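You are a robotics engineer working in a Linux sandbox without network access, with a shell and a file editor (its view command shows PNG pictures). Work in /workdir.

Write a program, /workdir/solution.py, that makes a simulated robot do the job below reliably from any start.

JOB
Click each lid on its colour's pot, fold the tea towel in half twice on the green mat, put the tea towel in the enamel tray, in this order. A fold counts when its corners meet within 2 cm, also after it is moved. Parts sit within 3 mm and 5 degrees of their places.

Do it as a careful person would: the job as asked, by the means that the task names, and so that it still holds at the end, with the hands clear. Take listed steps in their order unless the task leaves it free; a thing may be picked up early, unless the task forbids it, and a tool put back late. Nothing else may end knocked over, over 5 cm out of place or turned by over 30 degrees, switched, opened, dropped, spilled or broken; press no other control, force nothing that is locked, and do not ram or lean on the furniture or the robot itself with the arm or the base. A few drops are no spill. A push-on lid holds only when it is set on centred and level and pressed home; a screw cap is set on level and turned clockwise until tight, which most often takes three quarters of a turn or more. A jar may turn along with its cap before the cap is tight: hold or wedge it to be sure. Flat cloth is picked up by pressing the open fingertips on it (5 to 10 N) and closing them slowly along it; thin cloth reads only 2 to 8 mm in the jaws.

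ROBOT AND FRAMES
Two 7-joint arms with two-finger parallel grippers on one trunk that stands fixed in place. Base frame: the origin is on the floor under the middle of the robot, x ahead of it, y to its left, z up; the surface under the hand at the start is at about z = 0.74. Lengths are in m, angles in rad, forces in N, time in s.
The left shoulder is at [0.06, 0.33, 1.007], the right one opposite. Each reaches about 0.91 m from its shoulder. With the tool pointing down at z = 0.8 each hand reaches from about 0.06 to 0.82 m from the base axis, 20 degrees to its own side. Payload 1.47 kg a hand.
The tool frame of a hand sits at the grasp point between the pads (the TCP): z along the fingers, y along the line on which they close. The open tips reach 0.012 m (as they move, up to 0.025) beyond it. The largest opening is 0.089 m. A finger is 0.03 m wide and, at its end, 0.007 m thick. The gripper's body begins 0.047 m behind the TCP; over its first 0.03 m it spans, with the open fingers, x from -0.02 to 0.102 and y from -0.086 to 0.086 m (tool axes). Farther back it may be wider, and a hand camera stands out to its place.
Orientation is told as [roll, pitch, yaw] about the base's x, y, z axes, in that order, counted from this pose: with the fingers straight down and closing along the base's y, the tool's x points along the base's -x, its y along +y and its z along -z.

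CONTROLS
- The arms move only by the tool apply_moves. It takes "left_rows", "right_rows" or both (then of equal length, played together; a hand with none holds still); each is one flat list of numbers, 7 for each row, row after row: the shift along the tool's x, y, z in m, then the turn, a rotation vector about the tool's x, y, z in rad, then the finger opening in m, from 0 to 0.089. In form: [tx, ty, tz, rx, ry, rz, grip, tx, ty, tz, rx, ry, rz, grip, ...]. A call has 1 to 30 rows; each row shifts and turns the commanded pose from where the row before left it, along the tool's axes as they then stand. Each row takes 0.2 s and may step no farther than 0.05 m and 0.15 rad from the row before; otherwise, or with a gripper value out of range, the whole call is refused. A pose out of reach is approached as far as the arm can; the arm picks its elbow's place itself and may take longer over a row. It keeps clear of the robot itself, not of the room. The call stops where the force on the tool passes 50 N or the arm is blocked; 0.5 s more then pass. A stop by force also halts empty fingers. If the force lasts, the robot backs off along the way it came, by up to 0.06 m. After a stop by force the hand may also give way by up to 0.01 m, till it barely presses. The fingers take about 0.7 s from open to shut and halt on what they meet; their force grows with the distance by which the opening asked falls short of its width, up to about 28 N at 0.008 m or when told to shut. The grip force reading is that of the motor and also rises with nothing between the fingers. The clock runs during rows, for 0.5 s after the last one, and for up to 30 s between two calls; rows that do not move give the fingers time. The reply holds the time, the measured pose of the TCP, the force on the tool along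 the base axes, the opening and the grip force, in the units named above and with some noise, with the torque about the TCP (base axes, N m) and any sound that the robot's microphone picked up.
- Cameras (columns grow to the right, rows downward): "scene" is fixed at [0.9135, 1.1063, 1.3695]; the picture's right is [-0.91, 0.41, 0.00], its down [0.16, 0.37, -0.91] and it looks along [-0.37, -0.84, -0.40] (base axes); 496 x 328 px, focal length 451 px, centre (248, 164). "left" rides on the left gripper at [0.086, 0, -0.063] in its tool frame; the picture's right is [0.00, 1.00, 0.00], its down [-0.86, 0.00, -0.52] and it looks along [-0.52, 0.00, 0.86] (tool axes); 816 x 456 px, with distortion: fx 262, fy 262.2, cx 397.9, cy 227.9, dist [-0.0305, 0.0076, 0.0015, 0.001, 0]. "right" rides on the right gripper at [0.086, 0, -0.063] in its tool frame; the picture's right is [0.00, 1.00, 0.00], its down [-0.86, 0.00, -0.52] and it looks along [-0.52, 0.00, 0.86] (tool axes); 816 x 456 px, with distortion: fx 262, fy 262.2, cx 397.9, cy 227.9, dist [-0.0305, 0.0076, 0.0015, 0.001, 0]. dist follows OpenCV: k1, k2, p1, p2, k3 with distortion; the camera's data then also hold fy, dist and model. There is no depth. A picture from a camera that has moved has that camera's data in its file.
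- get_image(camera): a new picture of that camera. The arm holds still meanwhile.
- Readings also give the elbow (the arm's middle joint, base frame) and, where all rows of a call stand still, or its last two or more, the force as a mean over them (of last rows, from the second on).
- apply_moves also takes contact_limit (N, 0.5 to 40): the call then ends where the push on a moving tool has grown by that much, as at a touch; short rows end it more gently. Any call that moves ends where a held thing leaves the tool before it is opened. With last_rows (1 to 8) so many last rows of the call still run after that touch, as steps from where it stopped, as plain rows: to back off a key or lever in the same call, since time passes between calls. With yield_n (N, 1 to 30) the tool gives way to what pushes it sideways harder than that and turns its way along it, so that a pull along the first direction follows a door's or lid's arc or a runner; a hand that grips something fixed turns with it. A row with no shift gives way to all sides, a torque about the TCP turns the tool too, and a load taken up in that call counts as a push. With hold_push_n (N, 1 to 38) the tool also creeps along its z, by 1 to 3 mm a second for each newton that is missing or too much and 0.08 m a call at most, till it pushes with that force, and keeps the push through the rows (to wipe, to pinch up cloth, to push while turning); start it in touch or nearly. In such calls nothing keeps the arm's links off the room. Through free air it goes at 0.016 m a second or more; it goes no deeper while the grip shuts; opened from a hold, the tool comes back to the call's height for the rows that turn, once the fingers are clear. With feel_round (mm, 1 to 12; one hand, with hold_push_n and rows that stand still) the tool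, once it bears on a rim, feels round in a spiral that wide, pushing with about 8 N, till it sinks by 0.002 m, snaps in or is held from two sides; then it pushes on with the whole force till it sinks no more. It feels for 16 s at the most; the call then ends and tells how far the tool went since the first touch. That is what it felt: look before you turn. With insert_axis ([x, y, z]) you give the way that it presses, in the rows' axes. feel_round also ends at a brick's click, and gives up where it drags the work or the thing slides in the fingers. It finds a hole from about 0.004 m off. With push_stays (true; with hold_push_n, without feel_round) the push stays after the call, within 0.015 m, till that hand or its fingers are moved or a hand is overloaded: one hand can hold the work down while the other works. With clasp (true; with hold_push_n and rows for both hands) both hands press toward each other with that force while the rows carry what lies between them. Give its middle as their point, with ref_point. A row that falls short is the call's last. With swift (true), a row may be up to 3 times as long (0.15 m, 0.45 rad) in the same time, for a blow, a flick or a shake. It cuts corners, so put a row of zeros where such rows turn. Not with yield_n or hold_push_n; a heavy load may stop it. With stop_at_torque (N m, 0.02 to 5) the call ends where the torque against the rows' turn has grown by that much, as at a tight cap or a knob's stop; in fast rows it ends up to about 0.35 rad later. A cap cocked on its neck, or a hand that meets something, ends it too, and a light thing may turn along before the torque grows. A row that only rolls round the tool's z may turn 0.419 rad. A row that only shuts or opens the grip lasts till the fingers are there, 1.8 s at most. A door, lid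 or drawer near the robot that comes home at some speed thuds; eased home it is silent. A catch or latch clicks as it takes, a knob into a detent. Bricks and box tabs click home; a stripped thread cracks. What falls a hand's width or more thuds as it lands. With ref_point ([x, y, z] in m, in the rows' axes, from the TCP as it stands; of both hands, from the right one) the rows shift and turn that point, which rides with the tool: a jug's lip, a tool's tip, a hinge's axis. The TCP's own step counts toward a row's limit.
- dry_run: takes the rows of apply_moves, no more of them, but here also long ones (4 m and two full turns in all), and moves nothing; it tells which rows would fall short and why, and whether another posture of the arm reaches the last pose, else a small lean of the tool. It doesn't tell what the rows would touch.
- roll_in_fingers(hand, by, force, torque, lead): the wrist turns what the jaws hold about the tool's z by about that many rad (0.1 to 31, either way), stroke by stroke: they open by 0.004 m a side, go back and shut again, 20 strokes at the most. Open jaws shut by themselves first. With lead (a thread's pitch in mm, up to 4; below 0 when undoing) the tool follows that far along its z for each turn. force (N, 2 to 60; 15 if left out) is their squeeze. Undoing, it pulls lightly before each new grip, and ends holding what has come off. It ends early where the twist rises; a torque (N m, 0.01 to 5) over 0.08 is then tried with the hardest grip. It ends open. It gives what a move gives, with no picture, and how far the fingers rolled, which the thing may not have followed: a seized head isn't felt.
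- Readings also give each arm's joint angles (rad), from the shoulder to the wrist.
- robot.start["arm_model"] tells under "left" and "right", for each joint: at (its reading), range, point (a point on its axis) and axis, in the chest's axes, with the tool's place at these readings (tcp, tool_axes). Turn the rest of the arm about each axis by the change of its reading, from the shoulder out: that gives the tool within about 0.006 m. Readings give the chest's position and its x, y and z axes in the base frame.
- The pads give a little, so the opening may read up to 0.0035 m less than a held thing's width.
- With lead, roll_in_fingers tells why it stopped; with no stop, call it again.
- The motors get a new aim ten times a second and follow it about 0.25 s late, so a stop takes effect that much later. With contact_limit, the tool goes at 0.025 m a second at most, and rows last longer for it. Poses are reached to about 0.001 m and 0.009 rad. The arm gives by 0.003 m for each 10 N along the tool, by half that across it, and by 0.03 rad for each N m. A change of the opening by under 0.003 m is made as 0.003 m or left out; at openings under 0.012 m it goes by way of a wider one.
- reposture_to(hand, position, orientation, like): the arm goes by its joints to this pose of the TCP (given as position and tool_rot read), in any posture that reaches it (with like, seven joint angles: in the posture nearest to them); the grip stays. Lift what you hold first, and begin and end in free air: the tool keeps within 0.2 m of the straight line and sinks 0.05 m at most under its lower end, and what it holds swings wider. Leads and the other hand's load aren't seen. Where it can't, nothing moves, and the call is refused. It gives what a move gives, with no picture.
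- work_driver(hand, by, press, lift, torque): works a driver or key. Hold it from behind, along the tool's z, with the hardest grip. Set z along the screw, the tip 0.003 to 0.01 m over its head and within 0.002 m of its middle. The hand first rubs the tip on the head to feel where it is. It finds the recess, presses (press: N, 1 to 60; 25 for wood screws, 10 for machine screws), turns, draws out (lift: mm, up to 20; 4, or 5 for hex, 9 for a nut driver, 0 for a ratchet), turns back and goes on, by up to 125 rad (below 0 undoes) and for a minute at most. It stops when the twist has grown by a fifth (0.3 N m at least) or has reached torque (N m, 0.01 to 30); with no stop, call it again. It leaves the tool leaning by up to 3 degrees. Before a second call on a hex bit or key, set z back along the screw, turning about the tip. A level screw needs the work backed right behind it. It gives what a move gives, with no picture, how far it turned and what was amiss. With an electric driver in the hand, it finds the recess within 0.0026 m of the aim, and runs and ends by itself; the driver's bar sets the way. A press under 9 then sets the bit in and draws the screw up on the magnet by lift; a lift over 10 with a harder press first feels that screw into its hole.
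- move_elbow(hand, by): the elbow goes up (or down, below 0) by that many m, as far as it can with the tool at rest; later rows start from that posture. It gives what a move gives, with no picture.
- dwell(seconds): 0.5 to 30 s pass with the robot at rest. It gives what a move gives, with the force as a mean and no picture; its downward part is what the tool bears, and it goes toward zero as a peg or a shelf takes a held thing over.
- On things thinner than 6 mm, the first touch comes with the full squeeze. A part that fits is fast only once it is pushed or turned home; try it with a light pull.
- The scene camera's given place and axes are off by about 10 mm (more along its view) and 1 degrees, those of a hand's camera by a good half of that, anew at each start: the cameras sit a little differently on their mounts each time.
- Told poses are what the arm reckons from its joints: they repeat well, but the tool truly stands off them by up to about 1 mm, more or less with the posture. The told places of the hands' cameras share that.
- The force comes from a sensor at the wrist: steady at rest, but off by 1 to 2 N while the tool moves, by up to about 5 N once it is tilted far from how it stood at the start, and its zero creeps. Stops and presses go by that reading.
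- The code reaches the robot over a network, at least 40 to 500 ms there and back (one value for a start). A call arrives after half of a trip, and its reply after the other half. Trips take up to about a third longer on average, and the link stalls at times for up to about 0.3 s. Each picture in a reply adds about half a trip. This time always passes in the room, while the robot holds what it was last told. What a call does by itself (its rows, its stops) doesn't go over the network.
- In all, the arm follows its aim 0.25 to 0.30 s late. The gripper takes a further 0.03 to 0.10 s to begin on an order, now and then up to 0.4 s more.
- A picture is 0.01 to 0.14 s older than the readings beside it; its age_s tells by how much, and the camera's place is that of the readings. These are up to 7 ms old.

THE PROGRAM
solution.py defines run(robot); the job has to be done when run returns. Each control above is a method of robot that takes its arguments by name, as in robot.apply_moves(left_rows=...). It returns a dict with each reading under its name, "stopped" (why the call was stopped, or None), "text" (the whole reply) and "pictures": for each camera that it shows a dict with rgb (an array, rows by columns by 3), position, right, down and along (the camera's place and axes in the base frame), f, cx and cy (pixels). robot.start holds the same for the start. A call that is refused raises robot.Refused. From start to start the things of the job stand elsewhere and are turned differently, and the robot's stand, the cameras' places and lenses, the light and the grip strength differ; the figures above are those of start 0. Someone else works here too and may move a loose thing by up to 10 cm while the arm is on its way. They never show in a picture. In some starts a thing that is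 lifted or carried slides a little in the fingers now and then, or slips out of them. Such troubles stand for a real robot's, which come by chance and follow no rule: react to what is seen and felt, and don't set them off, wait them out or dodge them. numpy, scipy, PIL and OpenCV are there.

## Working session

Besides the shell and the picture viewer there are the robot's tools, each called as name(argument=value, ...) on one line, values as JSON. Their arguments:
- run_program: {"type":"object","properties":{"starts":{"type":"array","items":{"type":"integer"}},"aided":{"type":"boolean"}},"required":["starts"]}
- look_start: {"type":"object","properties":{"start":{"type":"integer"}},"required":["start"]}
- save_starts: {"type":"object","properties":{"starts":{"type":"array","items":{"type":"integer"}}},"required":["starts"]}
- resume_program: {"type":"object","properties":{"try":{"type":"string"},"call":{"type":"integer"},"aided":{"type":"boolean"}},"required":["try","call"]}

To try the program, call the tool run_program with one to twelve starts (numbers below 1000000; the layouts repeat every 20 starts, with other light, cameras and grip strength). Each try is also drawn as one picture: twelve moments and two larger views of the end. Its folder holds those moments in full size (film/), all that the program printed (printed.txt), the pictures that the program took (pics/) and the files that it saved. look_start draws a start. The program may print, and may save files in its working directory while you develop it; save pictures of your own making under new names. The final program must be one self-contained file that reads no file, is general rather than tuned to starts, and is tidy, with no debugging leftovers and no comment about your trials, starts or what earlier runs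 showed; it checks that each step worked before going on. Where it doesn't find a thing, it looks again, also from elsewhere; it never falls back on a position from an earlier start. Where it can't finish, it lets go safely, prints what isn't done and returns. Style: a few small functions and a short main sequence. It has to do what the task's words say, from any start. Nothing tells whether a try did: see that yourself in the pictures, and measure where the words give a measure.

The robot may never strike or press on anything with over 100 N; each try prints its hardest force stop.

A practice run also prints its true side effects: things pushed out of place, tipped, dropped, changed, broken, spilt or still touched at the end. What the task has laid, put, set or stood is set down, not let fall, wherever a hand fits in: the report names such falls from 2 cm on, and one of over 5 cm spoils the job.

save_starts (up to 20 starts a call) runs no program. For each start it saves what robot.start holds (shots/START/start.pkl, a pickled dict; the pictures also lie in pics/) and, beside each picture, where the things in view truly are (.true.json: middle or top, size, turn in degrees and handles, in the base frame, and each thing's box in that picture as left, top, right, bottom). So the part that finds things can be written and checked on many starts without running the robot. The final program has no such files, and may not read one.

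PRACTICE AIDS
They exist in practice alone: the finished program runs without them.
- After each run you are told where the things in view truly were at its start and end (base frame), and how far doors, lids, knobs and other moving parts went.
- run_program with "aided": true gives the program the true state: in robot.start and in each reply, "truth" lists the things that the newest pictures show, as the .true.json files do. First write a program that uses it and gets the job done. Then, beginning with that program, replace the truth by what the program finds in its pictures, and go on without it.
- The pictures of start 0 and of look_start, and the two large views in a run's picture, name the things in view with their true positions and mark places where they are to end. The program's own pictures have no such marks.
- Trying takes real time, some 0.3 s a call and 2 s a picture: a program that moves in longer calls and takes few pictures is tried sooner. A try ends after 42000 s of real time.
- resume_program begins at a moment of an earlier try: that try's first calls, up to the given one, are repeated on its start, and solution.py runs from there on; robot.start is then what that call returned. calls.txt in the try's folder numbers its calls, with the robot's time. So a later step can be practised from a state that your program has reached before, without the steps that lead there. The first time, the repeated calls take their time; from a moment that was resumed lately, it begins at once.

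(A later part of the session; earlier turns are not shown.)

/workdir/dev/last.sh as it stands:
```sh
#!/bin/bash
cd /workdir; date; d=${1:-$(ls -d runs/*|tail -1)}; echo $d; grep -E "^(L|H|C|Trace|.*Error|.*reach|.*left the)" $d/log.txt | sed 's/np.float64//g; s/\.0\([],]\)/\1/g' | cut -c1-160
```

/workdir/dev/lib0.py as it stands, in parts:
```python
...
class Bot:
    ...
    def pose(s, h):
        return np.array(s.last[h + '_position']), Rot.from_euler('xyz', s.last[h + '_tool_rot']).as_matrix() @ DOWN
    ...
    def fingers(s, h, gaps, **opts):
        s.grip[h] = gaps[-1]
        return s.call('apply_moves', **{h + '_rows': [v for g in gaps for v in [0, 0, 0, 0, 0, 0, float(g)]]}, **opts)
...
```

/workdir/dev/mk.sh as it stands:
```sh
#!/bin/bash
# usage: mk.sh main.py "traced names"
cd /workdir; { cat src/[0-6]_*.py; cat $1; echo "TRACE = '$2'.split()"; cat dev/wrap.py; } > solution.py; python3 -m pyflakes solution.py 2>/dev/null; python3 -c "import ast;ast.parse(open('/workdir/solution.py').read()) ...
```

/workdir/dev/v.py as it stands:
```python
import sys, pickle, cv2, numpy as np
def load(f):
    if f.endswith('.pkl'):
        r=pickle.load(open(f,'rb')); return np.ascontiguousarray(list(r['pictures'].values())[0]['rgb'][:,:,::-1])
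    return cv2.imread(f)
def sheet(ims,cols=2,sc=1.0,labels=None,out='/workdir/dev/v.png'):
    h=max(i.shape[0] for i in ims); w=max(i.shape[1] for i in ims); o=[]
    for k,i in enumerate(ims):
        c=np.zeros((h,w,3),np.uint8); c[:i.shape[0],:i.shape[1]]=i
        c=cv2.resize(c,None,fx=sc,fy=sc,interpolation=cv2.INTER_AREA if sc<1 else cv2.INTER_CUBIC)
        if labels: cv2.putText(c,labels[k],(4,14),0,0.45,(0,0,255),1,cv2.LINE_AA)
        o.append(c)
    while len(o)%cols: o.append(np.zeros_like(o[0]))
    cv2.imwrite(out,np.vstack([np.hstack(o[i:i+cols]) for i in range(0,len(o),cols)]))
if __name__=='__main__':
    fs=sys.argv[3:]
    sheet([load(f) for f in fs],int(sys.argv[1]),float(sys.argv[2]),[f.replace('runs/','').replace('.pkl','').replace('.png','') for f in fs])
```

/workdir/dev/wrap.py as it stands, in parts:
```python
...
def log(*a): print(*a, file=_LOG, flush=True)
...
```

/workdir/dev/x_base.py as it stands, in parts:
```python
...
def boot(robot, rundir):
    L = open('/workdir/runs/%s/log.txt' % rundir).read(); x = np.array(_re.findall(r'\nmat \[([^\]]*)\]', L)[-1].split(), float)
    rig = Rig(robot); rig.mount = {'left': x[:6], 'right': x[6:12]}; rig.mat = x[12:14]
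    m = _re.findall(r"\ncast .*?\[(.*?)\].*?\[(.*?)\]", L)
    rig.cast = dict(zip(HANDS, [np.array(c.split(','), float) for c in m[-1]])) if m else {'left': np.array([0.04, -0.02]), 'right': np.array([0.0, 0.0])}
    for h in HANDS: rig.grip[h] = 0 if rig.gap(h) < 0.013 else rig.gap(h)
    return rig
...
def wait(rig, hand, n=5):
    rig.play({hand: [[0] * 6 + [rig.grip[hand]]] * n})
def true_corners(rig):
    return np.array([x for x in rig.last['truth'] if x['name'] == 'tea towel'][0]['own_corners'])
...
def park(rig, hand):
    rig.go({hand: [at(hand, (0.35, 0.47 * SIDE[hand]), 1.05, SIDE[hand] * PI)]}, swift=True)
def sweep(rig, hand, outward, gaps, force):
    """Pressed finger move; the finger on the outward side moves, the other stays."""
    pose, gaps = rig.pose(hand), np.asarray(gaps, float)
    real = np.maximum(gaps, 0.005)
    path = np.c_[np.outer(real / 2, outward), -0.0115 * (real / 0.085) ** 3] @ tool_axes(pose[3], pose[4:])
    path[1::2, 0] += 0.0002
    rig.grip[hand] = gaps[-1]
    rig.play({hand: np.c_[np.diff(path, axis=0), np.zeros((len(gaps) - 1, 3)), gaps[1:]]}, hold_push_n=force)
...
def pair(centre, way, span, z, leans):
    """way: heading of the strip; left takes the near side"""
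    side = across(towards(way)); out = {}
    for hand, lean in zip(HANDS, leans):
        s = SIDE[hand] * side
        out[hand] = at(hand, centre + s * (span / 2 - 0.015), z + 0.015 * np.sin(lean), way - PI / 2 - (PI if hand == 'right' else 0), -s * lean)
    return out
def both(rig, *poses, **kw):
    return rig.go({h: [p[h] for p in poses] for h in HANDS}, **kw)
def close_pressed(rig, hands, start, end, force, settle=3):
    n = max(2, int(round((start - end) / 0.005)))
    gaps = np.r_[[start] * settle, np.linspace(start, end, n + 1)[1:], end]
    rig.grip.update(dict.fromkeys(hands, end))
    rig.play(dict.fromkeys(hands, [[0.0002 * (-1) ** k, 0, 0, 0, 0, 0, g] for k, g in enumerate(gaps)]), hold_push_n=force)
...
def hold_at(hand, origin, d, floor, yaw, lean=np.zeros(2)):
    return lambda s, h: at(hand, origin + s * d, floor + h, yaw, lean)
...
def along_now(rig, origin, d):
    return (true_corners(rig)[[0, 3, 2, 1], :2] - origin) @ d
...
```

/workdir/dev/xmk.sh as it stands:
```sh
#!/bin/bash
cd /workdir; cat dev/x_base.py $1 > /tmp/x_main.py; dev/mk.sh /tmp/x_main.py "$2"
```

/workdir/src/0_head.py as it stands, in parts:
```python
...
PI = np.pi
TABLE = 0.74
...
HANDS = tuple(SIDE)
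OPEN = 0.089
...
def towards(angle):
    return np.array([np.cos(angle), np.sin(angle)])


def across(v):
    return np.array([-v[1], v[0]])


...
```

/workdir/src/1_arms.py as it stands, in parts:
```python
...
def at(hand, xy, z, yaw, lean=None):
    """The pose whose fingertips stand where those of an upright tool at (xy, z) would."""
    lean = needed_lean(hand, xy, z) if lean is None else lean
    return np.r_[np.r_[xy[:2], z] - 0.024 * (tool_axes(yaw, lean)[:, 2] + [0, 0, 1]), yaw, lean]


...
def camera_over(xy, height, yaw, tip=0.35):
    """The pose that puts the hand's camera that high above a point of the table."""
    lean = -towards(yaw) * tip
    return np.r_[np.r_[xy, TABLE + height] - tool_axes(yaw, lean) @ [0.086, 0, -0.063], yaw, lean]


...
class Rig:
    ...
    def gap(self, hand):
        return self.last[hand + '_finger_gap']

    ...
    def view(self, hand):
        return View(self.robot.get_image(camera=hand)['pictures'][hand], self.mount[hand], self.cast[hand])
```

```bash
cd /workdir && cat >> dev/x_base.py <<'EOF'
def state(rig, tag, d, hand='left'):
    C = true_corners(rig)[[0, 3, 2, 1]]; p = rig.pose(hand); r = lambda v: np.round(1e3 * v).astype(int).tolist()
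    log('L', tag, 'back', r((p[:2] - C[:, :2]) @ d), 'side', r((C[:, :2] - p[:2]) @ across(d)), 'below', r(p[2] - C[:, 2]), 'max', int(1e3 * max(norm(a - b) for a in C for b in C)), 'gap', rig.gap(hand), rig.last[hand + '_gripper_force'])
    return p[2] - C[:, 2]
def land2(rig, P, origin, d, tag, how, hand='left', look=True):
    def go(*way, step): rig.go({hand: [P(*w) for w in way]}, step=step)
    go((-0.06, 0.262), step=0.045); wait(rig, hand, 1); Ls = state(rig, tag + ' hang', d, hand)
    if Ls.max() > 0.258: return None
    L = Ls[0]; k = L - 0.229; reach = 0.118 + (Ls[3] - 0.195 - k)
    if how == 'flat':
        go((-0.055, L + 0.015), (0.03, L - 0.03), (0.15, 0.12 + k), step=0.025); state(rig, tag + ' flat', d, hand)
        if look: rig.view(hand)
        A = along_now(rig, origin, d); b = A[0]; s = 0.15 - (A[3] - A[:2].mean() - 0.004)
        go((b + 0.07, 0.176 + k), (b + 0.005, 0.218 + k), step=0.025); state(rig, tag + ' up', d, hand)
        go((b + 0.012, 0.19 + k), (b + 0.045, 0.156 + k), (s, 0.12 + k), step=0.02)
    else:
        go((-0.055, L + 0.015), (0.0, L - 0.022), step=0.02); state(rig, tag + ' trail', d, hand)
        A = along_now(rig, origin, d); b = A[:2].mean(); s = b + reach + 0.004
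        go((b + 0.02, L - 0.02), (b + 0.025, 0.19 + k), step=0.012); state(rig, tag + ' touch', d, hand)
        go((b + 0.05, 0.156 + k), (s, 0.12 + k), step=0.02)
    state(rig, tag + ' MID', d, hand)
    if look: rig.view(hand)
    return s, k
EOF
cat > dev/x1.py <<'EOF'
def run(robot):
    rig = boot(robot, '017_start17'); Y, Z = np.array([0, 1.0]), np.zeros(2); up = np.array([0, 0, 1.0, 0, 0, 0])
    W = np.array([0.425, -0.2125])
    rig.go({'left': [at('left', W, 0.82, PI, Z)]}, swift=True, grip=0.036)
    rig.go({'left': [at('left', W, 0.769, PI, Z)]}, step=0.02)
    close_pressed(rig, ['left'], 0.036, 0.018, 5, settle=2)
    rig.go({'left': [rig.pose('left') + 0.003 * up]})
    rig.fingers(['left'], [0.014, 0]); state(rig, 'shut', Y); rig.view('left')
    origin = np.array([0.44, -0.12]); P = hold_at('left', origin, Y, TABLE, PI, Z)
    rig.go({'left': [at('left', W, 0.83, PI, Z), P(-0.07, 0.2)]})
    for n, how in enumerate(('flat', 'direct', 'flat', 'direct')):
        r = land2(rig, P, origin, Y, '%d %s' % (n, how), how)
        if not r: return
        if n < 3: rig.go({'left': [P(0.03, 0.23)]}, step=0.045)
    s, k = r
    rig.go({'left': [P(s + 0.025, 0.075 + k), P(s + 0.035, 0.056 + k)]}, step=0.02); state(rig, 'down', Y); rig.view('left')
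EOF
dev/xmk.sh dev/x1.py "" && GAP=0.005 python3 dev/fake.py; tail -3 /tmp/fake/log.txt | cut -c1-200
```

```text
fake run ended
  #8 t=5.8 real 0 l [0.44, -0.18, 1.002] [0.0, 0.0, -3.14] F[0.0, 0.0, 0.0] gap 0.0050 0.0   D[3, 9, 15, 9, 9, 17] Z[1, 5, 4, 2]
  #9 t=6.0 real 0 l [0.44, -0.18, 1.002] [0.0, 0.0, -3.14] F[0.0, 0.0, 0.0] gap 0.0050 0.0   D[3, 9, 15, 9, 9, 17] Z[1, 5, 4, 2]
L 0 flat hang back [1, 4, 1, -8] side [88, 88, 79, 76] below [261, 260, 258, 257] max 17 gap 0.005 0.0
```

resume_program(try="062_start17", call=79, aided=true)

```text
start 17: the program ran to its end; ended at 269 s after 38 calls; force stops 0; side effects: paint towel is still touched; picture: runs/063_start17/film.png
truly, at the start (base frame, m): pot lid middle [0.257, 0.208, 0.757], turned -90.0 degrees; pot lid middle [0.261, 0.44, 0.754], turned -105.0 degrees; pot lid middle [0.247, 0.117, 0.757], turned 129.0 degrees; pot lid middle [0.257, 0.27, 0.757], turned -90.0 degrees; pot lid middle [0.257, 0.332, 0.757], turned -90.0 degrees; tea towel middle [0.331, -0.399, 0.759], its own corners [[0.323, -0.362, 0.741], [0.451, -0.472, 0.743], [0.372, -0.424, 0.793], [0.21, -0.346, 0.741]], 25% lying open; green mat top [0.45, -0.22, 0.74], turned 90.0 degrees; enamel tray top [0.5, 0.27, 0.753], turned -90.0 degrees; drying rack middle [0.53, 0.615, 0.754], turned -90.0 degrees; enamel tray middle [0.5, 0.27, 0.761], turned -90.0 degrees
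truly, at the end (base frame, m): pot lid middle [0.257, 0.208, 0.757], turned -90.0 degrees; pot lid middle [0.247, 0.117, 0.757], turned 129.0 degrees; pot lid middle [0.257, 0.27, 0.757], turned -90.0 degrees; pot lid middle [0.257, 0.332, 0.757], turned -90.0 degrees; tea towel middle [0.458, -0.068, 0.749], its own corners [[0.358, -0.15, 0.741], [0.421, -0.138, 0.745], [0.388, -0.16, 0.744], [0.389, -0.172, 0.741]], 24% lying open; green mat top [0.45, -0.22, 0.74], turned 90.0 degrees; enamel tray top [0.5, 0.27, 0.753], turned -90.0 degrees; finger paint board middle [0.425, 0.27, 0.744], turned -90.0 degrees; enamel tray middle [0.5, 0.27, 0.761], turned -90.0 degrees; finger paint set middle [0.335, 0.27, 0.769], turned -90.0 degrees
```

```bash
cd /workdir && dev/last.sh; d=$(ls -d runs/*|tail -1); python3 dev/v.py 3 0.7 $d/shot*.pkl
```

```text
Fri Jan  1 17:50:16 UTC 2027
runs/063_start17
L shut back [-200, -199, 184, 168] side [50, 45, 34, 44] below [24, 26, 26, 26] max 384 gap 0.0048 4.4
L 0 flat hang back [-30, -9, 7, 12] side [63, 52, 51, 39] below [220, 227, 210, 195] max 54 gap 0.0032 28.0
L 0 flat flat back [137, 152, 145, 133] side [77, 54, 52, 50] below [111, 111, 108, 106] max 27 gap 0.0032 27.8
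L 0 flat up back [5, 20, 14, 18] side [76, 52, 50, 38] below [207, 207, 204, 195] max 41 gap 0.0032 28.1
L 0 flat MID back [131, 145, 138, 130] side [77, 53, 50, 48] below [111, 111, 108, 106] max 29 gap 0.0032 28.4
L 1 direct hang back [-18, -9, 5, 7] side [75, 49, 51, 31] below [219, 229, 210, 192] max 57 gap 0.0032 27.7
L 1 direct trail back [31, 50, 40, 25] side [79, 50, 52, 33] below [196, 196, 194, 187] max 47 gap 0.0032 28.0
L 1 direct touch back [15, 35, 25, 9] side [78, 47, 50, 32] below [180, 180, 177, 175] max 46 gap 0.0032 28.1
L 1 direct MID back [120, 139, 128, 115] side [78, 48, 51, 29] below [108, 108, 105, 103] max 49 gap 0.0032 27.6
L 2 flat hang back [-9, -2, 15, 9] side [79, 52, 53, 21] below [218, 228, 209, 178] max 72 gap 0.0032 27.6
L 2 flat flat back [139, 158, 143, 113] side [80, 48, 50, 23] below [109, 109, 106, 105] max 62 gap 0.0032 27.6
L 2 flat up back [4, 24, 9, 13] side [79, 48, 50, 25] below [206, 206, 204, 178] max 61 gap 0.0032 28.0
L 2 flat MID back [105, 124, 109, 105] side [80, 48, 50, 24] below [108, 108, 105, 103] max 56 gap 0.0032 28.0
L 3 direct hang back [-4, 3, 16, 11] side [80, 52, 53, 20] below [218, 229, 209, 177] max 74 gap 0.0032 27.3
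L 3 direct trail back [30, 53, 42, 14] side [82, 49, 50, 20] below [195, 195, 194, 176] max 66 gap 0.0032 28.3
L 3 direct touch back [14, 37, 26, 2] side [83, 51, 52, 19] below [177, 177, 175, 167] max 65 gap 0.0032 27.6
L 3 direct MID back [104, 127, 115, 92] side [82, 50, 52, 19] below [108, 108, 105, 104] max 64 gap 0.0032 28.2
L down back [138, 160, 148, 126] side [82, 51, 52, 19] below [43, 43, 40, 39] max 64 gap 0.0032 27.8
```

View /workdir/dev/v.png

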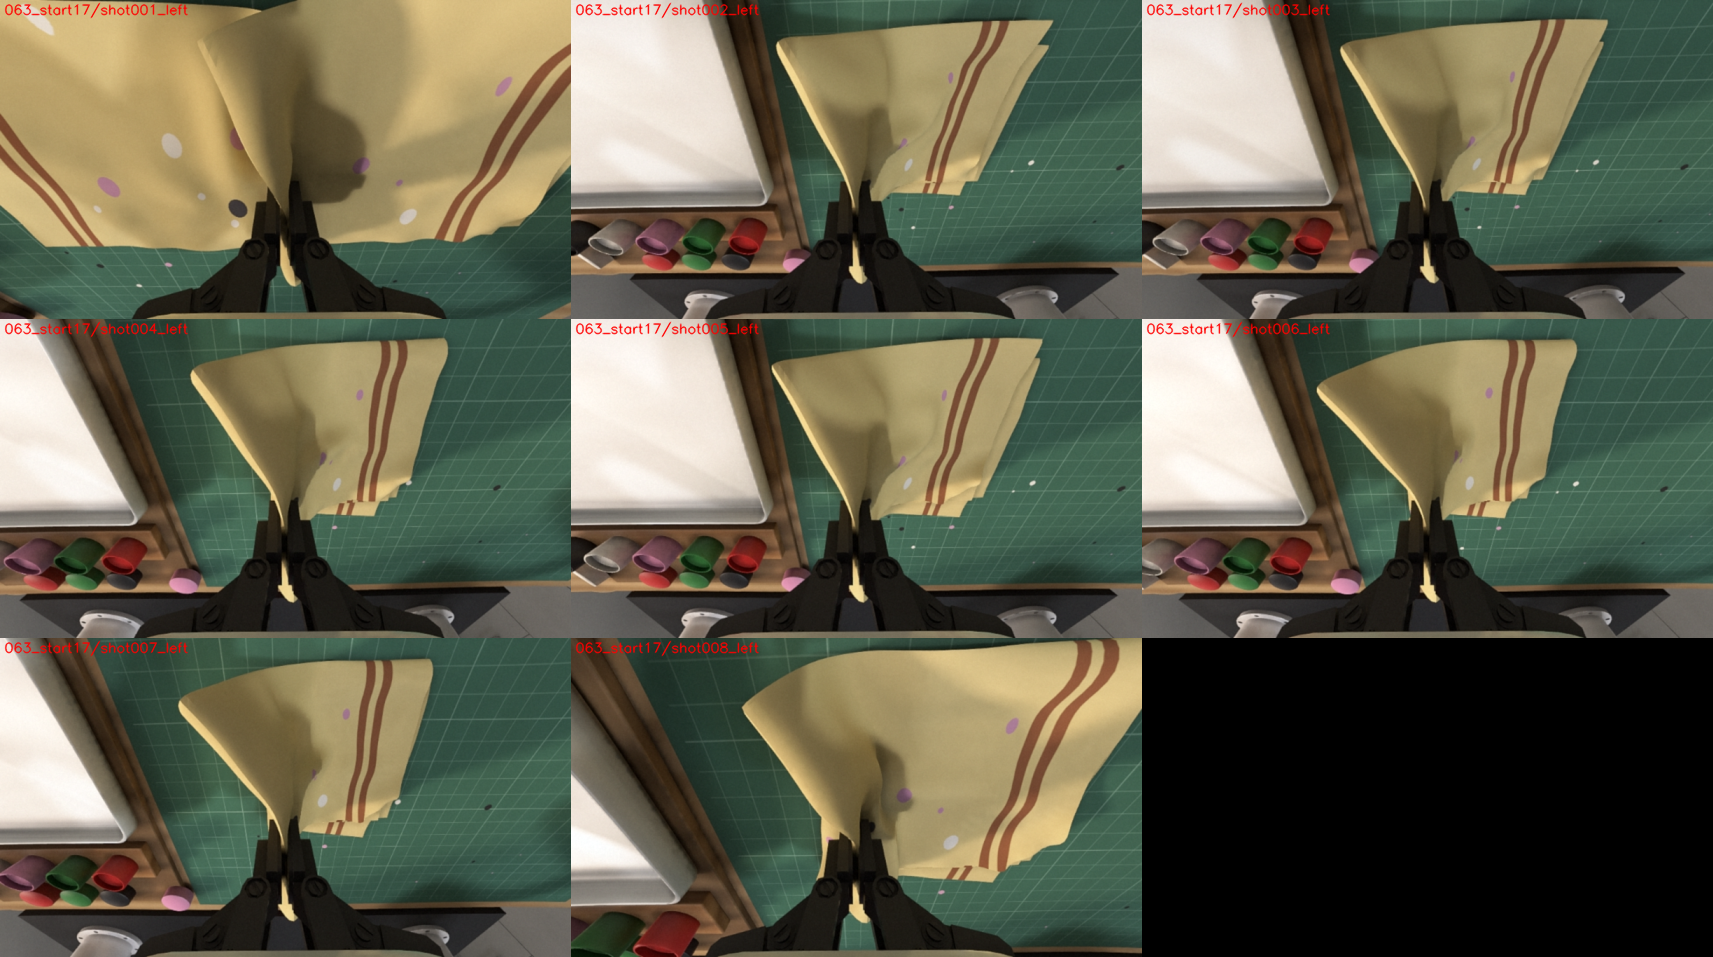

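```bash
cd /workdir && cat >> dev/x_base.py <<'EOF'
def land3(rig, P, origin, d, tag, how):
    def go(*way, step): both(rig, *[P(*w) for w in way], step=step)
    go((-0.05, 0.245), step=0.045); Ls = state(rig, tag + ' hang', d)
    if Ls.max() > 0.25: return None
    L = Ls[0] - 0.003; k = L - 0.229; reach = 0.118 + (Ls[3] - 0.003 - 0.195 - k)
    if how == 'flat':
        go((-0.045, L + 0.012), (0.03, L - 0.03), (0.15, 0.12 + k), step=0.025); state(rig, tag + ' flat', d); rig.view('left')
        A = along_now(rig, origin, d); b = A[:2].mean(); s = 0.15 - (A[3] - b - 0.004)
        go((b + 0.07, 0.176 + k), (b + 0.008, 0.216 + k), step=0.025); state(rig, tag + ' up', d)
        go((b + 0.014, 0.19 + k), (b + 0.045, 0.156 + k), (s, 0.12 + k), step=0.02)
    else:
        go((-0.045, L + 0.012), (0.0, L - 0.022), step=0.02); state(rig, tag + ' trail', d)
        A = along_now(rig, origin, d); b = A[:2].mean(); s = b + reach + 0.004
        go((b + 0.01, L - 0.014), (b + 0.016, 0.19 + k), step=0.012); state(rig, tag + ' touch', d)
        go((b + 0.05, 0.156 + k), (s, 0.12 + k), step=0.02)
    state(rig, tag + ' MID', d); rig.view('left')
    return s, k
EOF
cat > dev/x1.py <<'EOF'
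def run(robot):
    rig = boot(robot, '017_start17')
    W, way = np.array([0.4548, -0.2125]), 1.605; d = towards(way)
    L, S, O = (0.25, 0.25), 0.128, 0.076
    both(rig, pair(W, way - 0.4, 0.3, 0.92, L), pair(W, way, S, 0.82, L), swift=True, grip=O); state(rig, 'strip', d)
    both(rig, pair(W, way, S, 0.767, L), step=0.03)
    close_pressed(rig, HANDS, O, 0.02, 8); state(rig, 'pinched', d)
    both(rig, pair(W, way, S, 0.771, L)); rig.fingers(HANDS, [0.014, 0.006]); state(rig, 'shut', d)
    origin, d = np.array([0.46, -0.17]), np.array([0, 1.0])
    P = lambda s, h: pair(origin + s * d, PI / 2, S, TABLE + h, L)
    both(rig, pair(W, way, S, 0.83, L), P(-0.045, 0.2))
    for n, how in enumerate(('direct', 'flat')):
        r = land3(rig, P, origin, d, '%d %s' % (n, how), how)
        if not r: return
        if n < 1: both(rig, P(0.03, 0.22), step=0.045)
    s, k = r
    both(rig, P(s + 0.018, 0.07 + k), P(s + 0.028, 0.04), step=0.02); state(rig, 'down', d)
    rig.fingers(HANDS, [0.028]); both(rig, P(s + 0.028, 0.085), step=0.015); state(rig, 'released', d)
    both(rig, pair(origin + s * d, PI / 2, 0.35, 0.9, L), swift=True); rig.view('left'); rig.view('right')
EOF
dev/xmk.sh dev/x1.py "" && GAP=0.005 python3 dev/fake.py; tail -2 /tmp/fake/log.txt | cut -c1-200
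```

```text
fake run ended
  #23 shot004_left [[0.352, -0.181, 0.741], [0.364, -0.172, 0.745], [0.361, -0.181, 0.744], [0.352, -0.184, 0.742]] open 0.26 d [3, 9, 15, 9, 9, 17]
  #24 shot005_right [[0.352, -0.181, 0.741], [0.364, -0.172, 0.745], [0.361, -0.181, 0.744], [0.352, -0.184, 0.742]] open 0.26 d [3, 9, 15, 9, 9, 17]
```

resume_program(try="062_start17", call=71, aided=true)

```text
start 17: the program ran to its end; ended at 222 s after 24 calls; force stops 0; side effects: none; picture: runs/064_start17/film.png
truly, at the start (base frame, m): pot lid middle [0.257, 0.208, 0.757], turned -90.0 degrees; pot lid middle [0.261, 0.44, 0.754], turned -105.0 degrees; pot lid middle [0.247, 0.117, 0.757], turned 129.0 degrees; pot lid middle [0.257, 0.27, 0.757], turned -90.0 degrees; pot lid middle [0.257, 0.332, 0.757], turned -90.0 degrees; tea towel middle [0.331, -0.399, 0.759], its own corners [[0.323, -0.362, 0.741], [0.451, -0.472, 0.743], [0.372, -0.424, 0.793], [0.21, -0.346, 0.741]], 25% lying open; green mat top [0.45, -0.22, 0.74], turned 90.0 degrees; enamel tray top [0.5, 0.27, 0.753], turned -90.0 degrees; drying rack middle [0.53, 0.615, 0.754], turned -90.0 degrees; enamel tray middle [0.5, 0.27, 0.761], turned -90.0 degrees
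truly, at the end (base frame, m): pot lid middle [0.257, 0.208, 0.757], turned -90.0 degrees; pot lid middle [0.261, 0.44, 0.754], turned -105.0 degrees; pot lid middle [0.247, 0.117, 0.757], turned 129.0 degrees; pot lid middle [0.257, 0.27, 0.757], turned -90.0 degrees; pot lid middle [0.257, 0.332, 0.757], turned -90.0 degrees; tea towel middle [0.457, -0.06, 0.747], its own corners [[0.377, -0.157, 0.742], [0.392, -0.168, 0.744], [0.394, -0.162, 0.744], [0.383, -0.174, 0.741]], 26% lying open; green mat top [0.45, -0.22, 0.74], turned 90.0 degrees; enamel tray top [0.5, 0.27, 0.753], turned -90.0 degrees; finger paint set middle [0.335, 0.27, 0.769], turned -90.0 degrees; enamel tray middle [0.5, 0.27, 0.761], turned -90.0 degrees; finger paint board middle [0.425, 0.27, 0.744], turned -90.0 degrees
```

```bash
cd /workdir && dev/last.sh; d=$(ls -d runs/*|tail -1); python3 dev/v.py 3 0.7 $d/shot*.pkl; tail -3 $d/calls.txt
```

```text
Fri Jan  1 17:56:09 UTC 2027
runs/064_start17
L strip back [-236, -232, 206, 200] side [16, 12, 24, 29] below [81, 83, 83, 83] max 442 gap 0.076 0.0
L pinched back [-208, -205, 176, 169] side [25, 21, 24, 30] below [26, 28, 28, 28] max 383 gap 0.0187 1.1
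L shut back [-203, -200, 172, 165] side [10, 6, 26, 31] below [27, 29, 29, 29] max 376 gap 0.0127 20.9
L 0 direct hang back [-24, -14, 15, 20] side [18, 12, 9, 22] below [229, 232, 208, 194] max 56 gap 0.012 18.5
L 0 direct trail back [27, 34, 48, 38] side [29, 19, 13, 26] below [206, 206, 198, 189] max 27 gap 0.012 18.7
L 0 direct touch back [19, 25, 44, 55] side [30, 16, 10, 18] below [189, 189, 189, 187] max 37 gap 0.012 18.3
L 0 direct MID back [127, 127, 145, 139] side [30, 14, 13, 21] below [118, 118, 118, 118] max 24 gap 0.012 18.3
L 1 flat hang back [44, 44, 45, 43] side [26, 20, 12, 23] below [224, 226, 203, 191] max 35 gap 0.012 18.1
L 1 flat flat back [137, 152, 140, 131] side [29, 21, 12, 23] below [113, 113, 110, 111] max 21 gap 0.012 18.7
L 1 flat up back [-1, 17, 6, 13] side [27, 21, 11, 22] below [210, 210, 207, 194] max 21 gap 0.012 18.6
L 1 flat MID back [128, 145, 132, 140] side [28, 22, 11, 13] below [112, 113, 110, 111] max 19 gap 0.012 17.9
L down back [156, 173, 161, 167] side [28, 22, 11, 13] below [42, 43, 40, 41] max 18 gap 0.012 18.5
L released back [155, 172, 160, 166] side [29, 23, 12, 14] below [85, 86, 83, 83] max 18 gap 0.0281 0.0
93 220.0 s apply_moves
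94 220.4 s get_image
95 221.2 s get_image
```

View /workdir/dev/v.png

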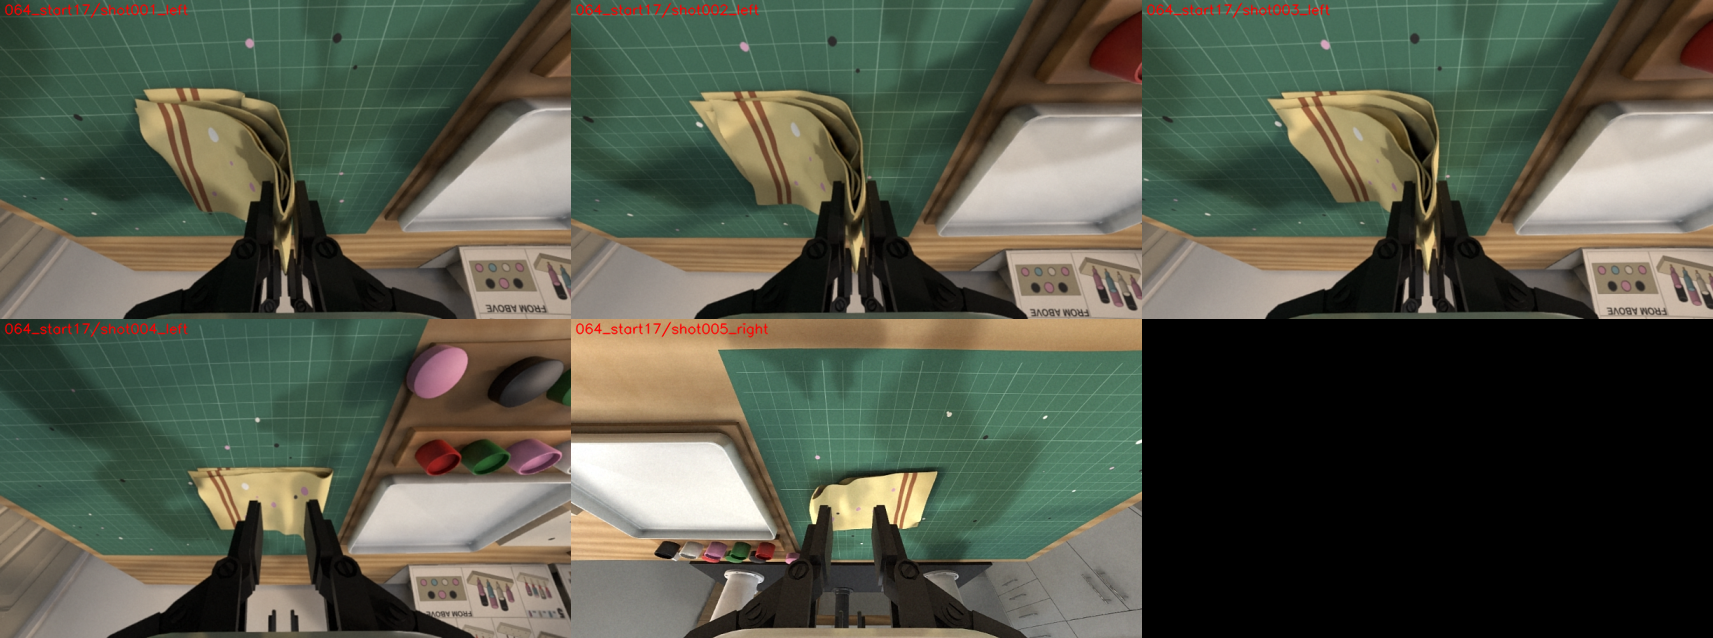

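```bash
cd /workdir && cat >> dev/x_base.py <<'EOF'
def rel(rig, tag, d, hand='left'):
    C = true_corners(rig)[[0, 3, 2, 1]]; r = lambda v: np.round(1e3 * v).astype(int).tolist(); m = C.mean(0)
    log('L', tag, 'along', r((m - C)[:, :2] @ d), 'side', r((C - m)[:, :2] @ across(d)), 'z', r(C[:, 2] - 0.74), 'max', int(1e3 * max(norm(a - b) for a in C for b in C)), 'at', r(m[:2]), 'gap', rig.gap(hand), rig.last[hand + '_gripper_force'])
def carry_p(rig, K, Y=np.array([0, 1.0]), Z=np.zeros(2)):
    def go(*way, step): rig.go({'left': [at('left', (x, y), TABLE + h, PI, Z) for x, y, h in way]}, step=step)
    go((K[0], K[1], 0.06), (K[0], K[1] + 0.04, 0.13), step=0.03); rel(rig, 'lift', Y); rig.view('left')
    go((K[0], K[1] + 0.1, 0.2), (0.48, K[1] + 0.2, 0.25), (0.5, 0.36, 0.25), step=0.045); rel(rig, 'hang', Y); rig.view('left')
    F = 0.013
    go((0.5, 0.36, F + 0.19), (0.5, 0.34, F + 0.16), (0.5, 0.27, F + 0.1), (0.5, 0.215, F + 0.068), step=0.025); rel(rig, 'trail', Y); rig.view('left')
    go((0.5, 0.22, F + 0.052), (0.5, 0.245, F + 0.034), (0.5, 0.228, F + 0.033), step=0.012); rel(rig, 'down', Y); rig.view('left')
    sweep(rig, 'left', -Y, [0] * 3 + list(np.linspace(0.016, 0.072, 11)) + [0.072], 5); rel(rig, 'widened', Y); rig.view('left')
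    rig.go({'left': [rig.pose('left') + [0, 0, 0.04, 0, 0, 0]]}); rel(rig, 'OFF', Y)
    rig.go({'left': [camera_over((0.47, 0.22), 0.25, PI)]}, grip=OPEN, swift=True); rig.view('left')
EOF
cat > dev/x1.py <<'EOF'
def run(robot):
    rig = boot(robot, '017_start17'); Y, Z = np.array([0, 1.0]), np.zeros(2); up = np.array([0, 0, 1.0, 0, 0, 0])
    park(rig, 'right'); K = np.array([0.463, -0.107]); O = 0.076
    rig.go({'left': [at('left', K, 0.84, PI, Z)]}, swift=True, grip=O); rel(rig, 'start', Y); rig.view('left')
    rig.go({'left': [at('left', K, 0.771, PI, Z)]}, step=0.03)
    close_pressed(rig, ['left'], O, 0.022, 8); rel(rig, 'pinched', Y); rig.view('left')
    rig.go({'left': [rig.pose('left') + 0.003 * up]}); rig.fingers(['left'], [0.014, 0]); rel(rig, 'shut', Y); rig.view('left')
    carry_p(rig, K)
EOF
dev/xmk.sh dev/x1.py "" && GAP=0.005 python3 dev/fake.py; tail -1 /tmp/fake/log.txt | cut -c1-200
```

```text
fake run ended
  #22 shot009_left [[0.352, -0.181, 0.741], [0.364, -0.172, 0.745], [0.361, -0.181, 0.744], [0.352, -0.184, 0.742]] open 0.26 d [3, 9, 15, 9, 9, 17]
```

resume_program(try="064_start17", call=93, aided=true)

```text
start 17: the program ran to its end; ended at 261 s after 22 calls; force stops 0; side effects: none; picture: runs/065_start17/film.png
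truly, at the start (base frame, m): pot lid middle [0.257, 0.208, 0.757], turned -90.0 degrees; pot lid middle [0.261, 0.44, 0.754], turned -105.0 degrees; pot lid middle [0.247, 0.117, 0.757], turned 129.0 degrees; pot lid middle [0.257, 0.27, 0.757], turned -90.0 degrees; pot lid middle [0.257, 0.332, 0.757], turned -90.0 degrees; tea towel middle [0.331, -0.399, 0.759], its own corners [[0.323, -0.362, 0.741], [0.451, -0.472, 0.743], [0.372, -0.424, 0.793], [0.21, -0.346, 0.741]], 25% lying open; green mat top [0.45, -0.22, 0.74], turned 90.0 degrees; enamel tray top [0.5, 0.27, 0.753], turned -90.0 degrees; drying rack middle [0.53, 0.615, 0.754], turned -90.0 degrees; enamel tray middle [0.5, 0.27, 0.761], turned -90.0 degrees
truly, at the end (base frame, m): pot lid middle [0.257, 0.208, 0.757], turned -90.0 degrees; pot lid middle [0.261, 0.44, 0.754], turned -105.0 degrees; pot lid middle [0.247, 0.117, 0.757], turned 129.0 degrees; pot lid middle [0.257, 0.27, 0.757], turned -90.0 degrees; pot lid middle [0.257, 0.332, 0.757], turned -90.0 degrees; tea towel middle [0.499, 0.264, 0.763], its own corners [[0.427, 0.267, 0.754], [0.441, 0.153, 0.754], [0.441, 0.16, 0.754], [0.435, 0.269, 0.754]], 22% lying open; green mat top [0.45, -0.22, 0.74], turned 90.0 degrees; enamel tray top [0.5, 0.27, 0.753], turned -90.0 degrees; finger paint board middle [0.425, 0.27, 0.744], turned -90.0 degrees; finger paint set middle [0.335, 0.27, 0.769], turned -90.0 degrees; enamel tray middle [0.5, 0.27, 0.761], turned -90.0 degrees; drying rack middle [0.53, 0.615, 0.754], turned -90.0 degrees
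```

```bash
cd /workdir && dev/last.sh; d=$(ls -d runs/*|tail -1); python3 dev/v.py 3 0.7 $d/shot*.pkl; tail -1 $d/calls.txt
```

```text
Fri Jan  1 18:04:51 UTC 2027
runs/065_start17
L start along [-8, 9, -3, 3] side [9, 3, -8, -6] z [2, 1, 4, 4] max 18 at [386, -165] gap 0.076 0.1
L pinched along [-7, 10, -5, 2] side [11, 3, -6, -8] z [1, 1, 4, 6] max 21 at [394, -152] gap 0.0216 3.3
L shut along [-7, 8, -5, 4] side [12, 4, -6, -9] z [1, 1, 4, 3] max 23 at [395, -154] gap 0.0127 25.0
L lift along [0, -3, 1, 2] side [6, 3, -5, -4] z [50, 38, 59, 62] max 25 at [397, -89] gap 0.0115 22.9
L hang along [2, -1, -1, -1] side [6, 0, -5, -1] z [169, 157, 182, 188] max 31 at [439, 333] gap 0.0115 22.7
L trail along [-24, -27, 26, 27] side [8, -1, -5, -3] z [14, 14, 14, 18] max 54 at [436, 224] gap 0.0115 22.5
L down along [-46, -49, 43, 50] side [10, 3, -6, -7] z [14, 14, 14, 14] max 99 at [438, 222] gap 0.0115 23.0
L widened along [-53, -56, 51, 58] side [9, 1, -5, -4] z [14, 14, 14, 14] max 114 at [436, 213] gap 0.0725 0.3
L OFF along [-55, -57, 52, 59] side [9, 1, -5, -5] z [14, 14, 14, 14] max 116 at [436, 212] gap 0.0725 0.2
115 260.0 s get_image
```

View /workdir/dev/v.png

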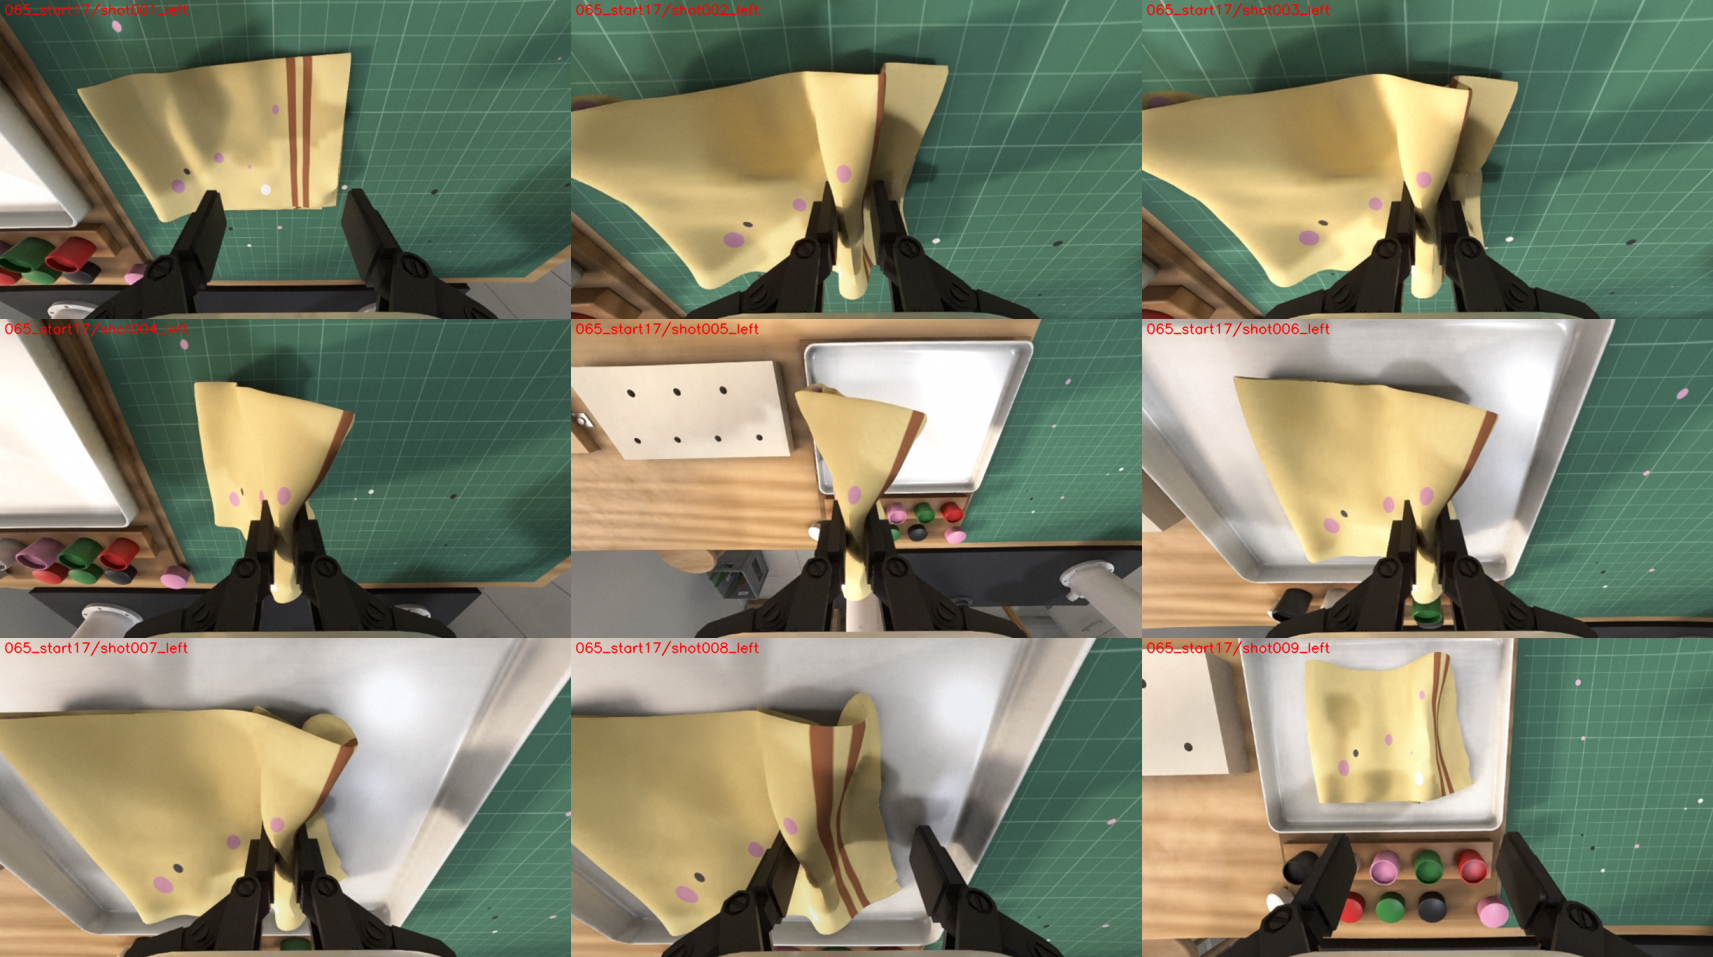

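```bash
cd /workdir; grep -E "^C " runs/033_start17/log.txt; awk '/^def run\(robot\)/{c++} c==1' runs/033_start17/solution.py | sed '/^TRACE/,$d' | cut -c1-240; grep '#' runs/033_start17/log.txt | grep -v shot | cut -c1-190; dev/last.sh runs/045_start17 | sed 's/ c0.*//'; for n in 048 049 050 051 052; do dev/last.sh runs/${n}_start17 | tail -n +2 | sed 's/ top.*//' | cut -c1-110 | head -7; done
```

```text
C grabbed [[-78, -165, 1], [-78, -138, 5], [-69, -172, 2], [-75, -166, 2]] max 35
C over [[-80, -155, 1], [-79, -126, 5], [-70, -160, 3], [-77, -156, 2]] max 35
C in [[-76, -175, 14], [-81, -136, 18], [-71, -172, 17], [-75, -170, 16]] max 39
C stroked [[-77, -196, 14], [-82, -157, 18], [-72, -193, 17], [-76, -192, 16]] max 39
C released [[-76, -197, 14], [-81, -158, 18], [-71, -194, 17], [-75, -193, 16]] max 39
def run(robot):
    rig = boot(robot, '017_start17')
    view = rig.view('right')
    outline = towel_outline(view, rig.mat, MAT_HALF + 0.1, TABLE + 0.008, rig.mat)
    park(rig, 'right')
    up = np.array([0, 1.0]); s = as_sheet(outline); fold = exit_point(outline, s.middle, up); log('fold', fold)
    yaw = grab_end(rig, 'left', fold, up, TABLE + 0.003, depth=0.065, force=7); corners(rig, 'grabbed', 'left')
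    rig.view('left')
    tray = np.array([0.5, 0.27]); p = rig.pose('left')
    def path(*steps, step=0.03):
        rig.go({'left': [at('left', xy, TABLE + 0.026 + h, yaw) for xy, h in steps]}, step=step)
    path((p[:2] + [0.003, 0.02], 0.025), (tray - [0.02, 0.2], 0.055), (tray - [0, 0.1], 0.055)); corners(rig, 'over', 'left')
    rig.view('left')
    path((tray + [0, 0.03], 0.05), (tray + [0, 0.07], 0.022)); corners(rig, 'in', 'left')
    drop_end(rig, 'left', up, 0.05, 4); corners(rig, 'released', 'left')
    rig.go({'left': [camera_over(tray, 0.27, PI)]}, swift=True, grip=OPEN); rig.view('left')
    log(robot.start.get('arm_model'))
  #2 t=205.7 real 7 r [0.3489, -0.4709, 1.0504] [-0.0, -0.0, -3.14] F[0.3, 0.1, -0.1] gap 0.0888 0.0   D[3, 36, 27, 8, 12, 29] Z[1, 5, 3, 2]
  #3 t=207.7 real 8 l [0.4465, -0.0139, 0.8318] [-0.0, 0.0, 3.13] F[-0.1, -0.3, -0.2] gap 0.0727 0.1   D[3, 36, 27, 8, 12, 29] Z[1, 5, 3, 2]
  #4 t=209.2 real 7 l [0.4494, -0.0134, 0.7725] [0.0, 0.0, -3.14] F[0.1, -0.2, 0.3] gap 0.0727 0.1   D[3, 36, 27, 8, 12, 29] Z[1, 5, 3, 2]
  #5 t=213.7 real 79 l [0.4512, -0.0478, 0.7679] [0.01, 0.0, 3.14] F[0.0, 2.3, 7.3] gap 0.0079 24.5 {'hold_push_n': 7}  D[3, 35, 27, 8, 11, 28] Z[1, 5, 2, 2]
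  #7 t=217.4 real 84 l [0.4979, 0.1701, 0.8182] [0.0, -0.0, 3.14] F[-0.1, -0.4, 0.2] gap 0.0079 23.6   D[3, 35, 29, 8, 11, 30] Z[1, 5, 3, 2]
  #9 t=220.4 real 78 l [0.4993, 0.3405, 0.7884] [-0.01, 0.0, -3.14] F[0.1, -0.4, 0.1] gap 0.0079 22.9   D[4, 37, 39, 4, 6, 35] Z[14, 18, 17, 16]
  #10 t=224.2 real 80 l [0.4999, 0.3619, 0.779] [0.0, 0.0, -3.14] F[-0.1, -1.2, 4.0] gap 0.0499 1.3 {'hold_push_n': 4}  D[4, 37, 39, 4, 6, 35] Z[14, 18, 17, 16]
  #11 t=225.3 real 17 l [0.4991, 0.3631, 0.8173] [0.0, 0.0, -3.14] F[0.0, -0.2, -0.2] gap 0.0496 0.2   D[4, 37, 39, 4, 6, 35] Z[14, 18, 17, 16]
  #12 t=226.8 real 5 l [0.4418, 0.2683, 0.921] [-0.0, 0.35, -3.14] F[0.3, -0.4, -0.1] gap 0.0888 0.1   D[4, 37, 39, 4, 6, 35] Z[14, 18, 17, 16]
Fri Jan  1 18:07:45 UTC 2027
runs/045_start17
L start along [0, 3, -4, -13] side [0, -1, -8, -7] z [1, 2, 4, 5] max 17 top 0.77
L grabbed along [0, 3, -3, -13] side [0, -1, -9, -7] z [1, 2, 4, 5] max 17 top 0.781
L way0 along [0, 3, -5, -21] side [0, -1, -10, -16] z [1, 2, 4, 6] max 28 top 0.802
L way1 along [0, 1, -10, -26] side [0, -2, -8, -8] z [1, 2, 4, 6] max 27 top 0.837
L way2 along [0, -10, -22, -38] side [0, 2, -4, -3] z [1, 3, 4, 6] max 38 top 0.837
L way3 along [0, -14, -29, -47] side [0, 0, -5, -3] z [24, 17, 17, 18] max 47 top 0.832
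L way4 along [0, -17, -32, -49] side [0, 0, -3, -1] z [14, 16, 17, 18] max 49 top 0.805
C stroked [[-70, -214, 14], [-69, -164, 18], [-66, -181, 17], [-70, -196, 16]] max 50
L dropped along [0, -17, -33, -50] side [0, 0, -4, -1] z [14, 16, 17, 18] max 50 top 0.784
runs/048_start17
L start along [0, 3, -4, -13] side [0, -1, -8, -7] z [1, 2, 4, 5] max 17
L pinched along [0, 3, -4, -12] side [0, -1, -9, -9] z [1, 2, 4, 6] max 17
L shut along [0, 3, -5, -10] side [0, -1, -12, -14] z [1, 2, 5, 7] max 19
L hang along [0, -51, -42, -45] side [0, 59, 56, 61] z [42, 164, 181, 203] max 177
L over along [0, -64, -57, -61] side [0, 44, 43, 49] z [14, 119, 138, 159] max 164
L land along [0, -8, 1, 26] side [0, 20, 29, 27] z [14, 16, 14, 14] max 37
runs/049_start17
L start along [0, 3, -4, -13] side [0, -1, -8, -7] z [1, 2, 4, 5] max 17
L down along [0, 3, -4, -13] side [0, -1, -8, -7] z [1, 2, 4, 5] max 17
L shut along [0, 2, -15, -33] side [0, -1, -7, -3] z [1, 2, 4, 5] max 35
L hang along [0, 43, 28, 46] side [0, -113, -114, -25] z [48, 1, 3, 98] max 131
L over along [0, -87, -78, -18] side [0, 168, 30, 0] z [34, 15, 18, 87] max 195
L land along [0, -95, -84, -81] side [0, 226, 84, 16] z [14, 16, 14, 29] max 245
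runs/050_start17
L before along [0, 1, 28, 11] side [0, 5, -7, -4] z [14, 16, 14, 16] max 29
L pushed along [0, 1, 28, 12] side [0, 5, -6, -4] z [14, 16, 14, 16] max 29
L pushed along [0, 1, 27, 11] side [0, 5, -6, -4] z [14, 16, 14, 17] max 28
L pushed along [0, 2, 28, 11] side [0, 5, -6, -4] z [14, 16, 14, 17] max 28
L off along [0, 2, 28, 12] side [0, 5, -6, -4] z [14, 16, 14, 16] max 28
runs/051_start17
L start along [0, 3, -4, -13] side [0, -1, -8, -7] z [1, 2, 4, 5] max 17
L pinched along [0, 3, -3, -15] side [0, -0, -9, -7] z [1, 2, 5, 8] max 20
L shut along [0, 1, -6, -17] side [0, -2, -13, -12] z [1, 2, 5, 7] max 21
L hang along [0, 2, -91, -99] side [0, -2, -61, -60] z [1, 2, 191, 191] max 222
L low along [0, -2, 80, 77] side [0, 1, -69, -63] z [14, 15, 54, 58] max 114
L land along [0, -2, 80, 76] side [0, 1, -46, -45] z [14, 15, 14, 15] max 94
runs/052_start17
L half along [0, 0, 9, 9] side [0, 3, -5, -1] z [15, 25, 14, 36] max 22
L tucked along [0, -4, 1, 3] side [0, 1, -4, -5] z [23, 31, 15, 37] max 22
L lifted along [0, 5, 3, -10] side [0, 3, -10, -27] z [14, 14, 54, 84] max 77
L later along [0, 5, 2, -10] side [0, 3, -10, -27] z [14, 14, 54, 84] max 77
```

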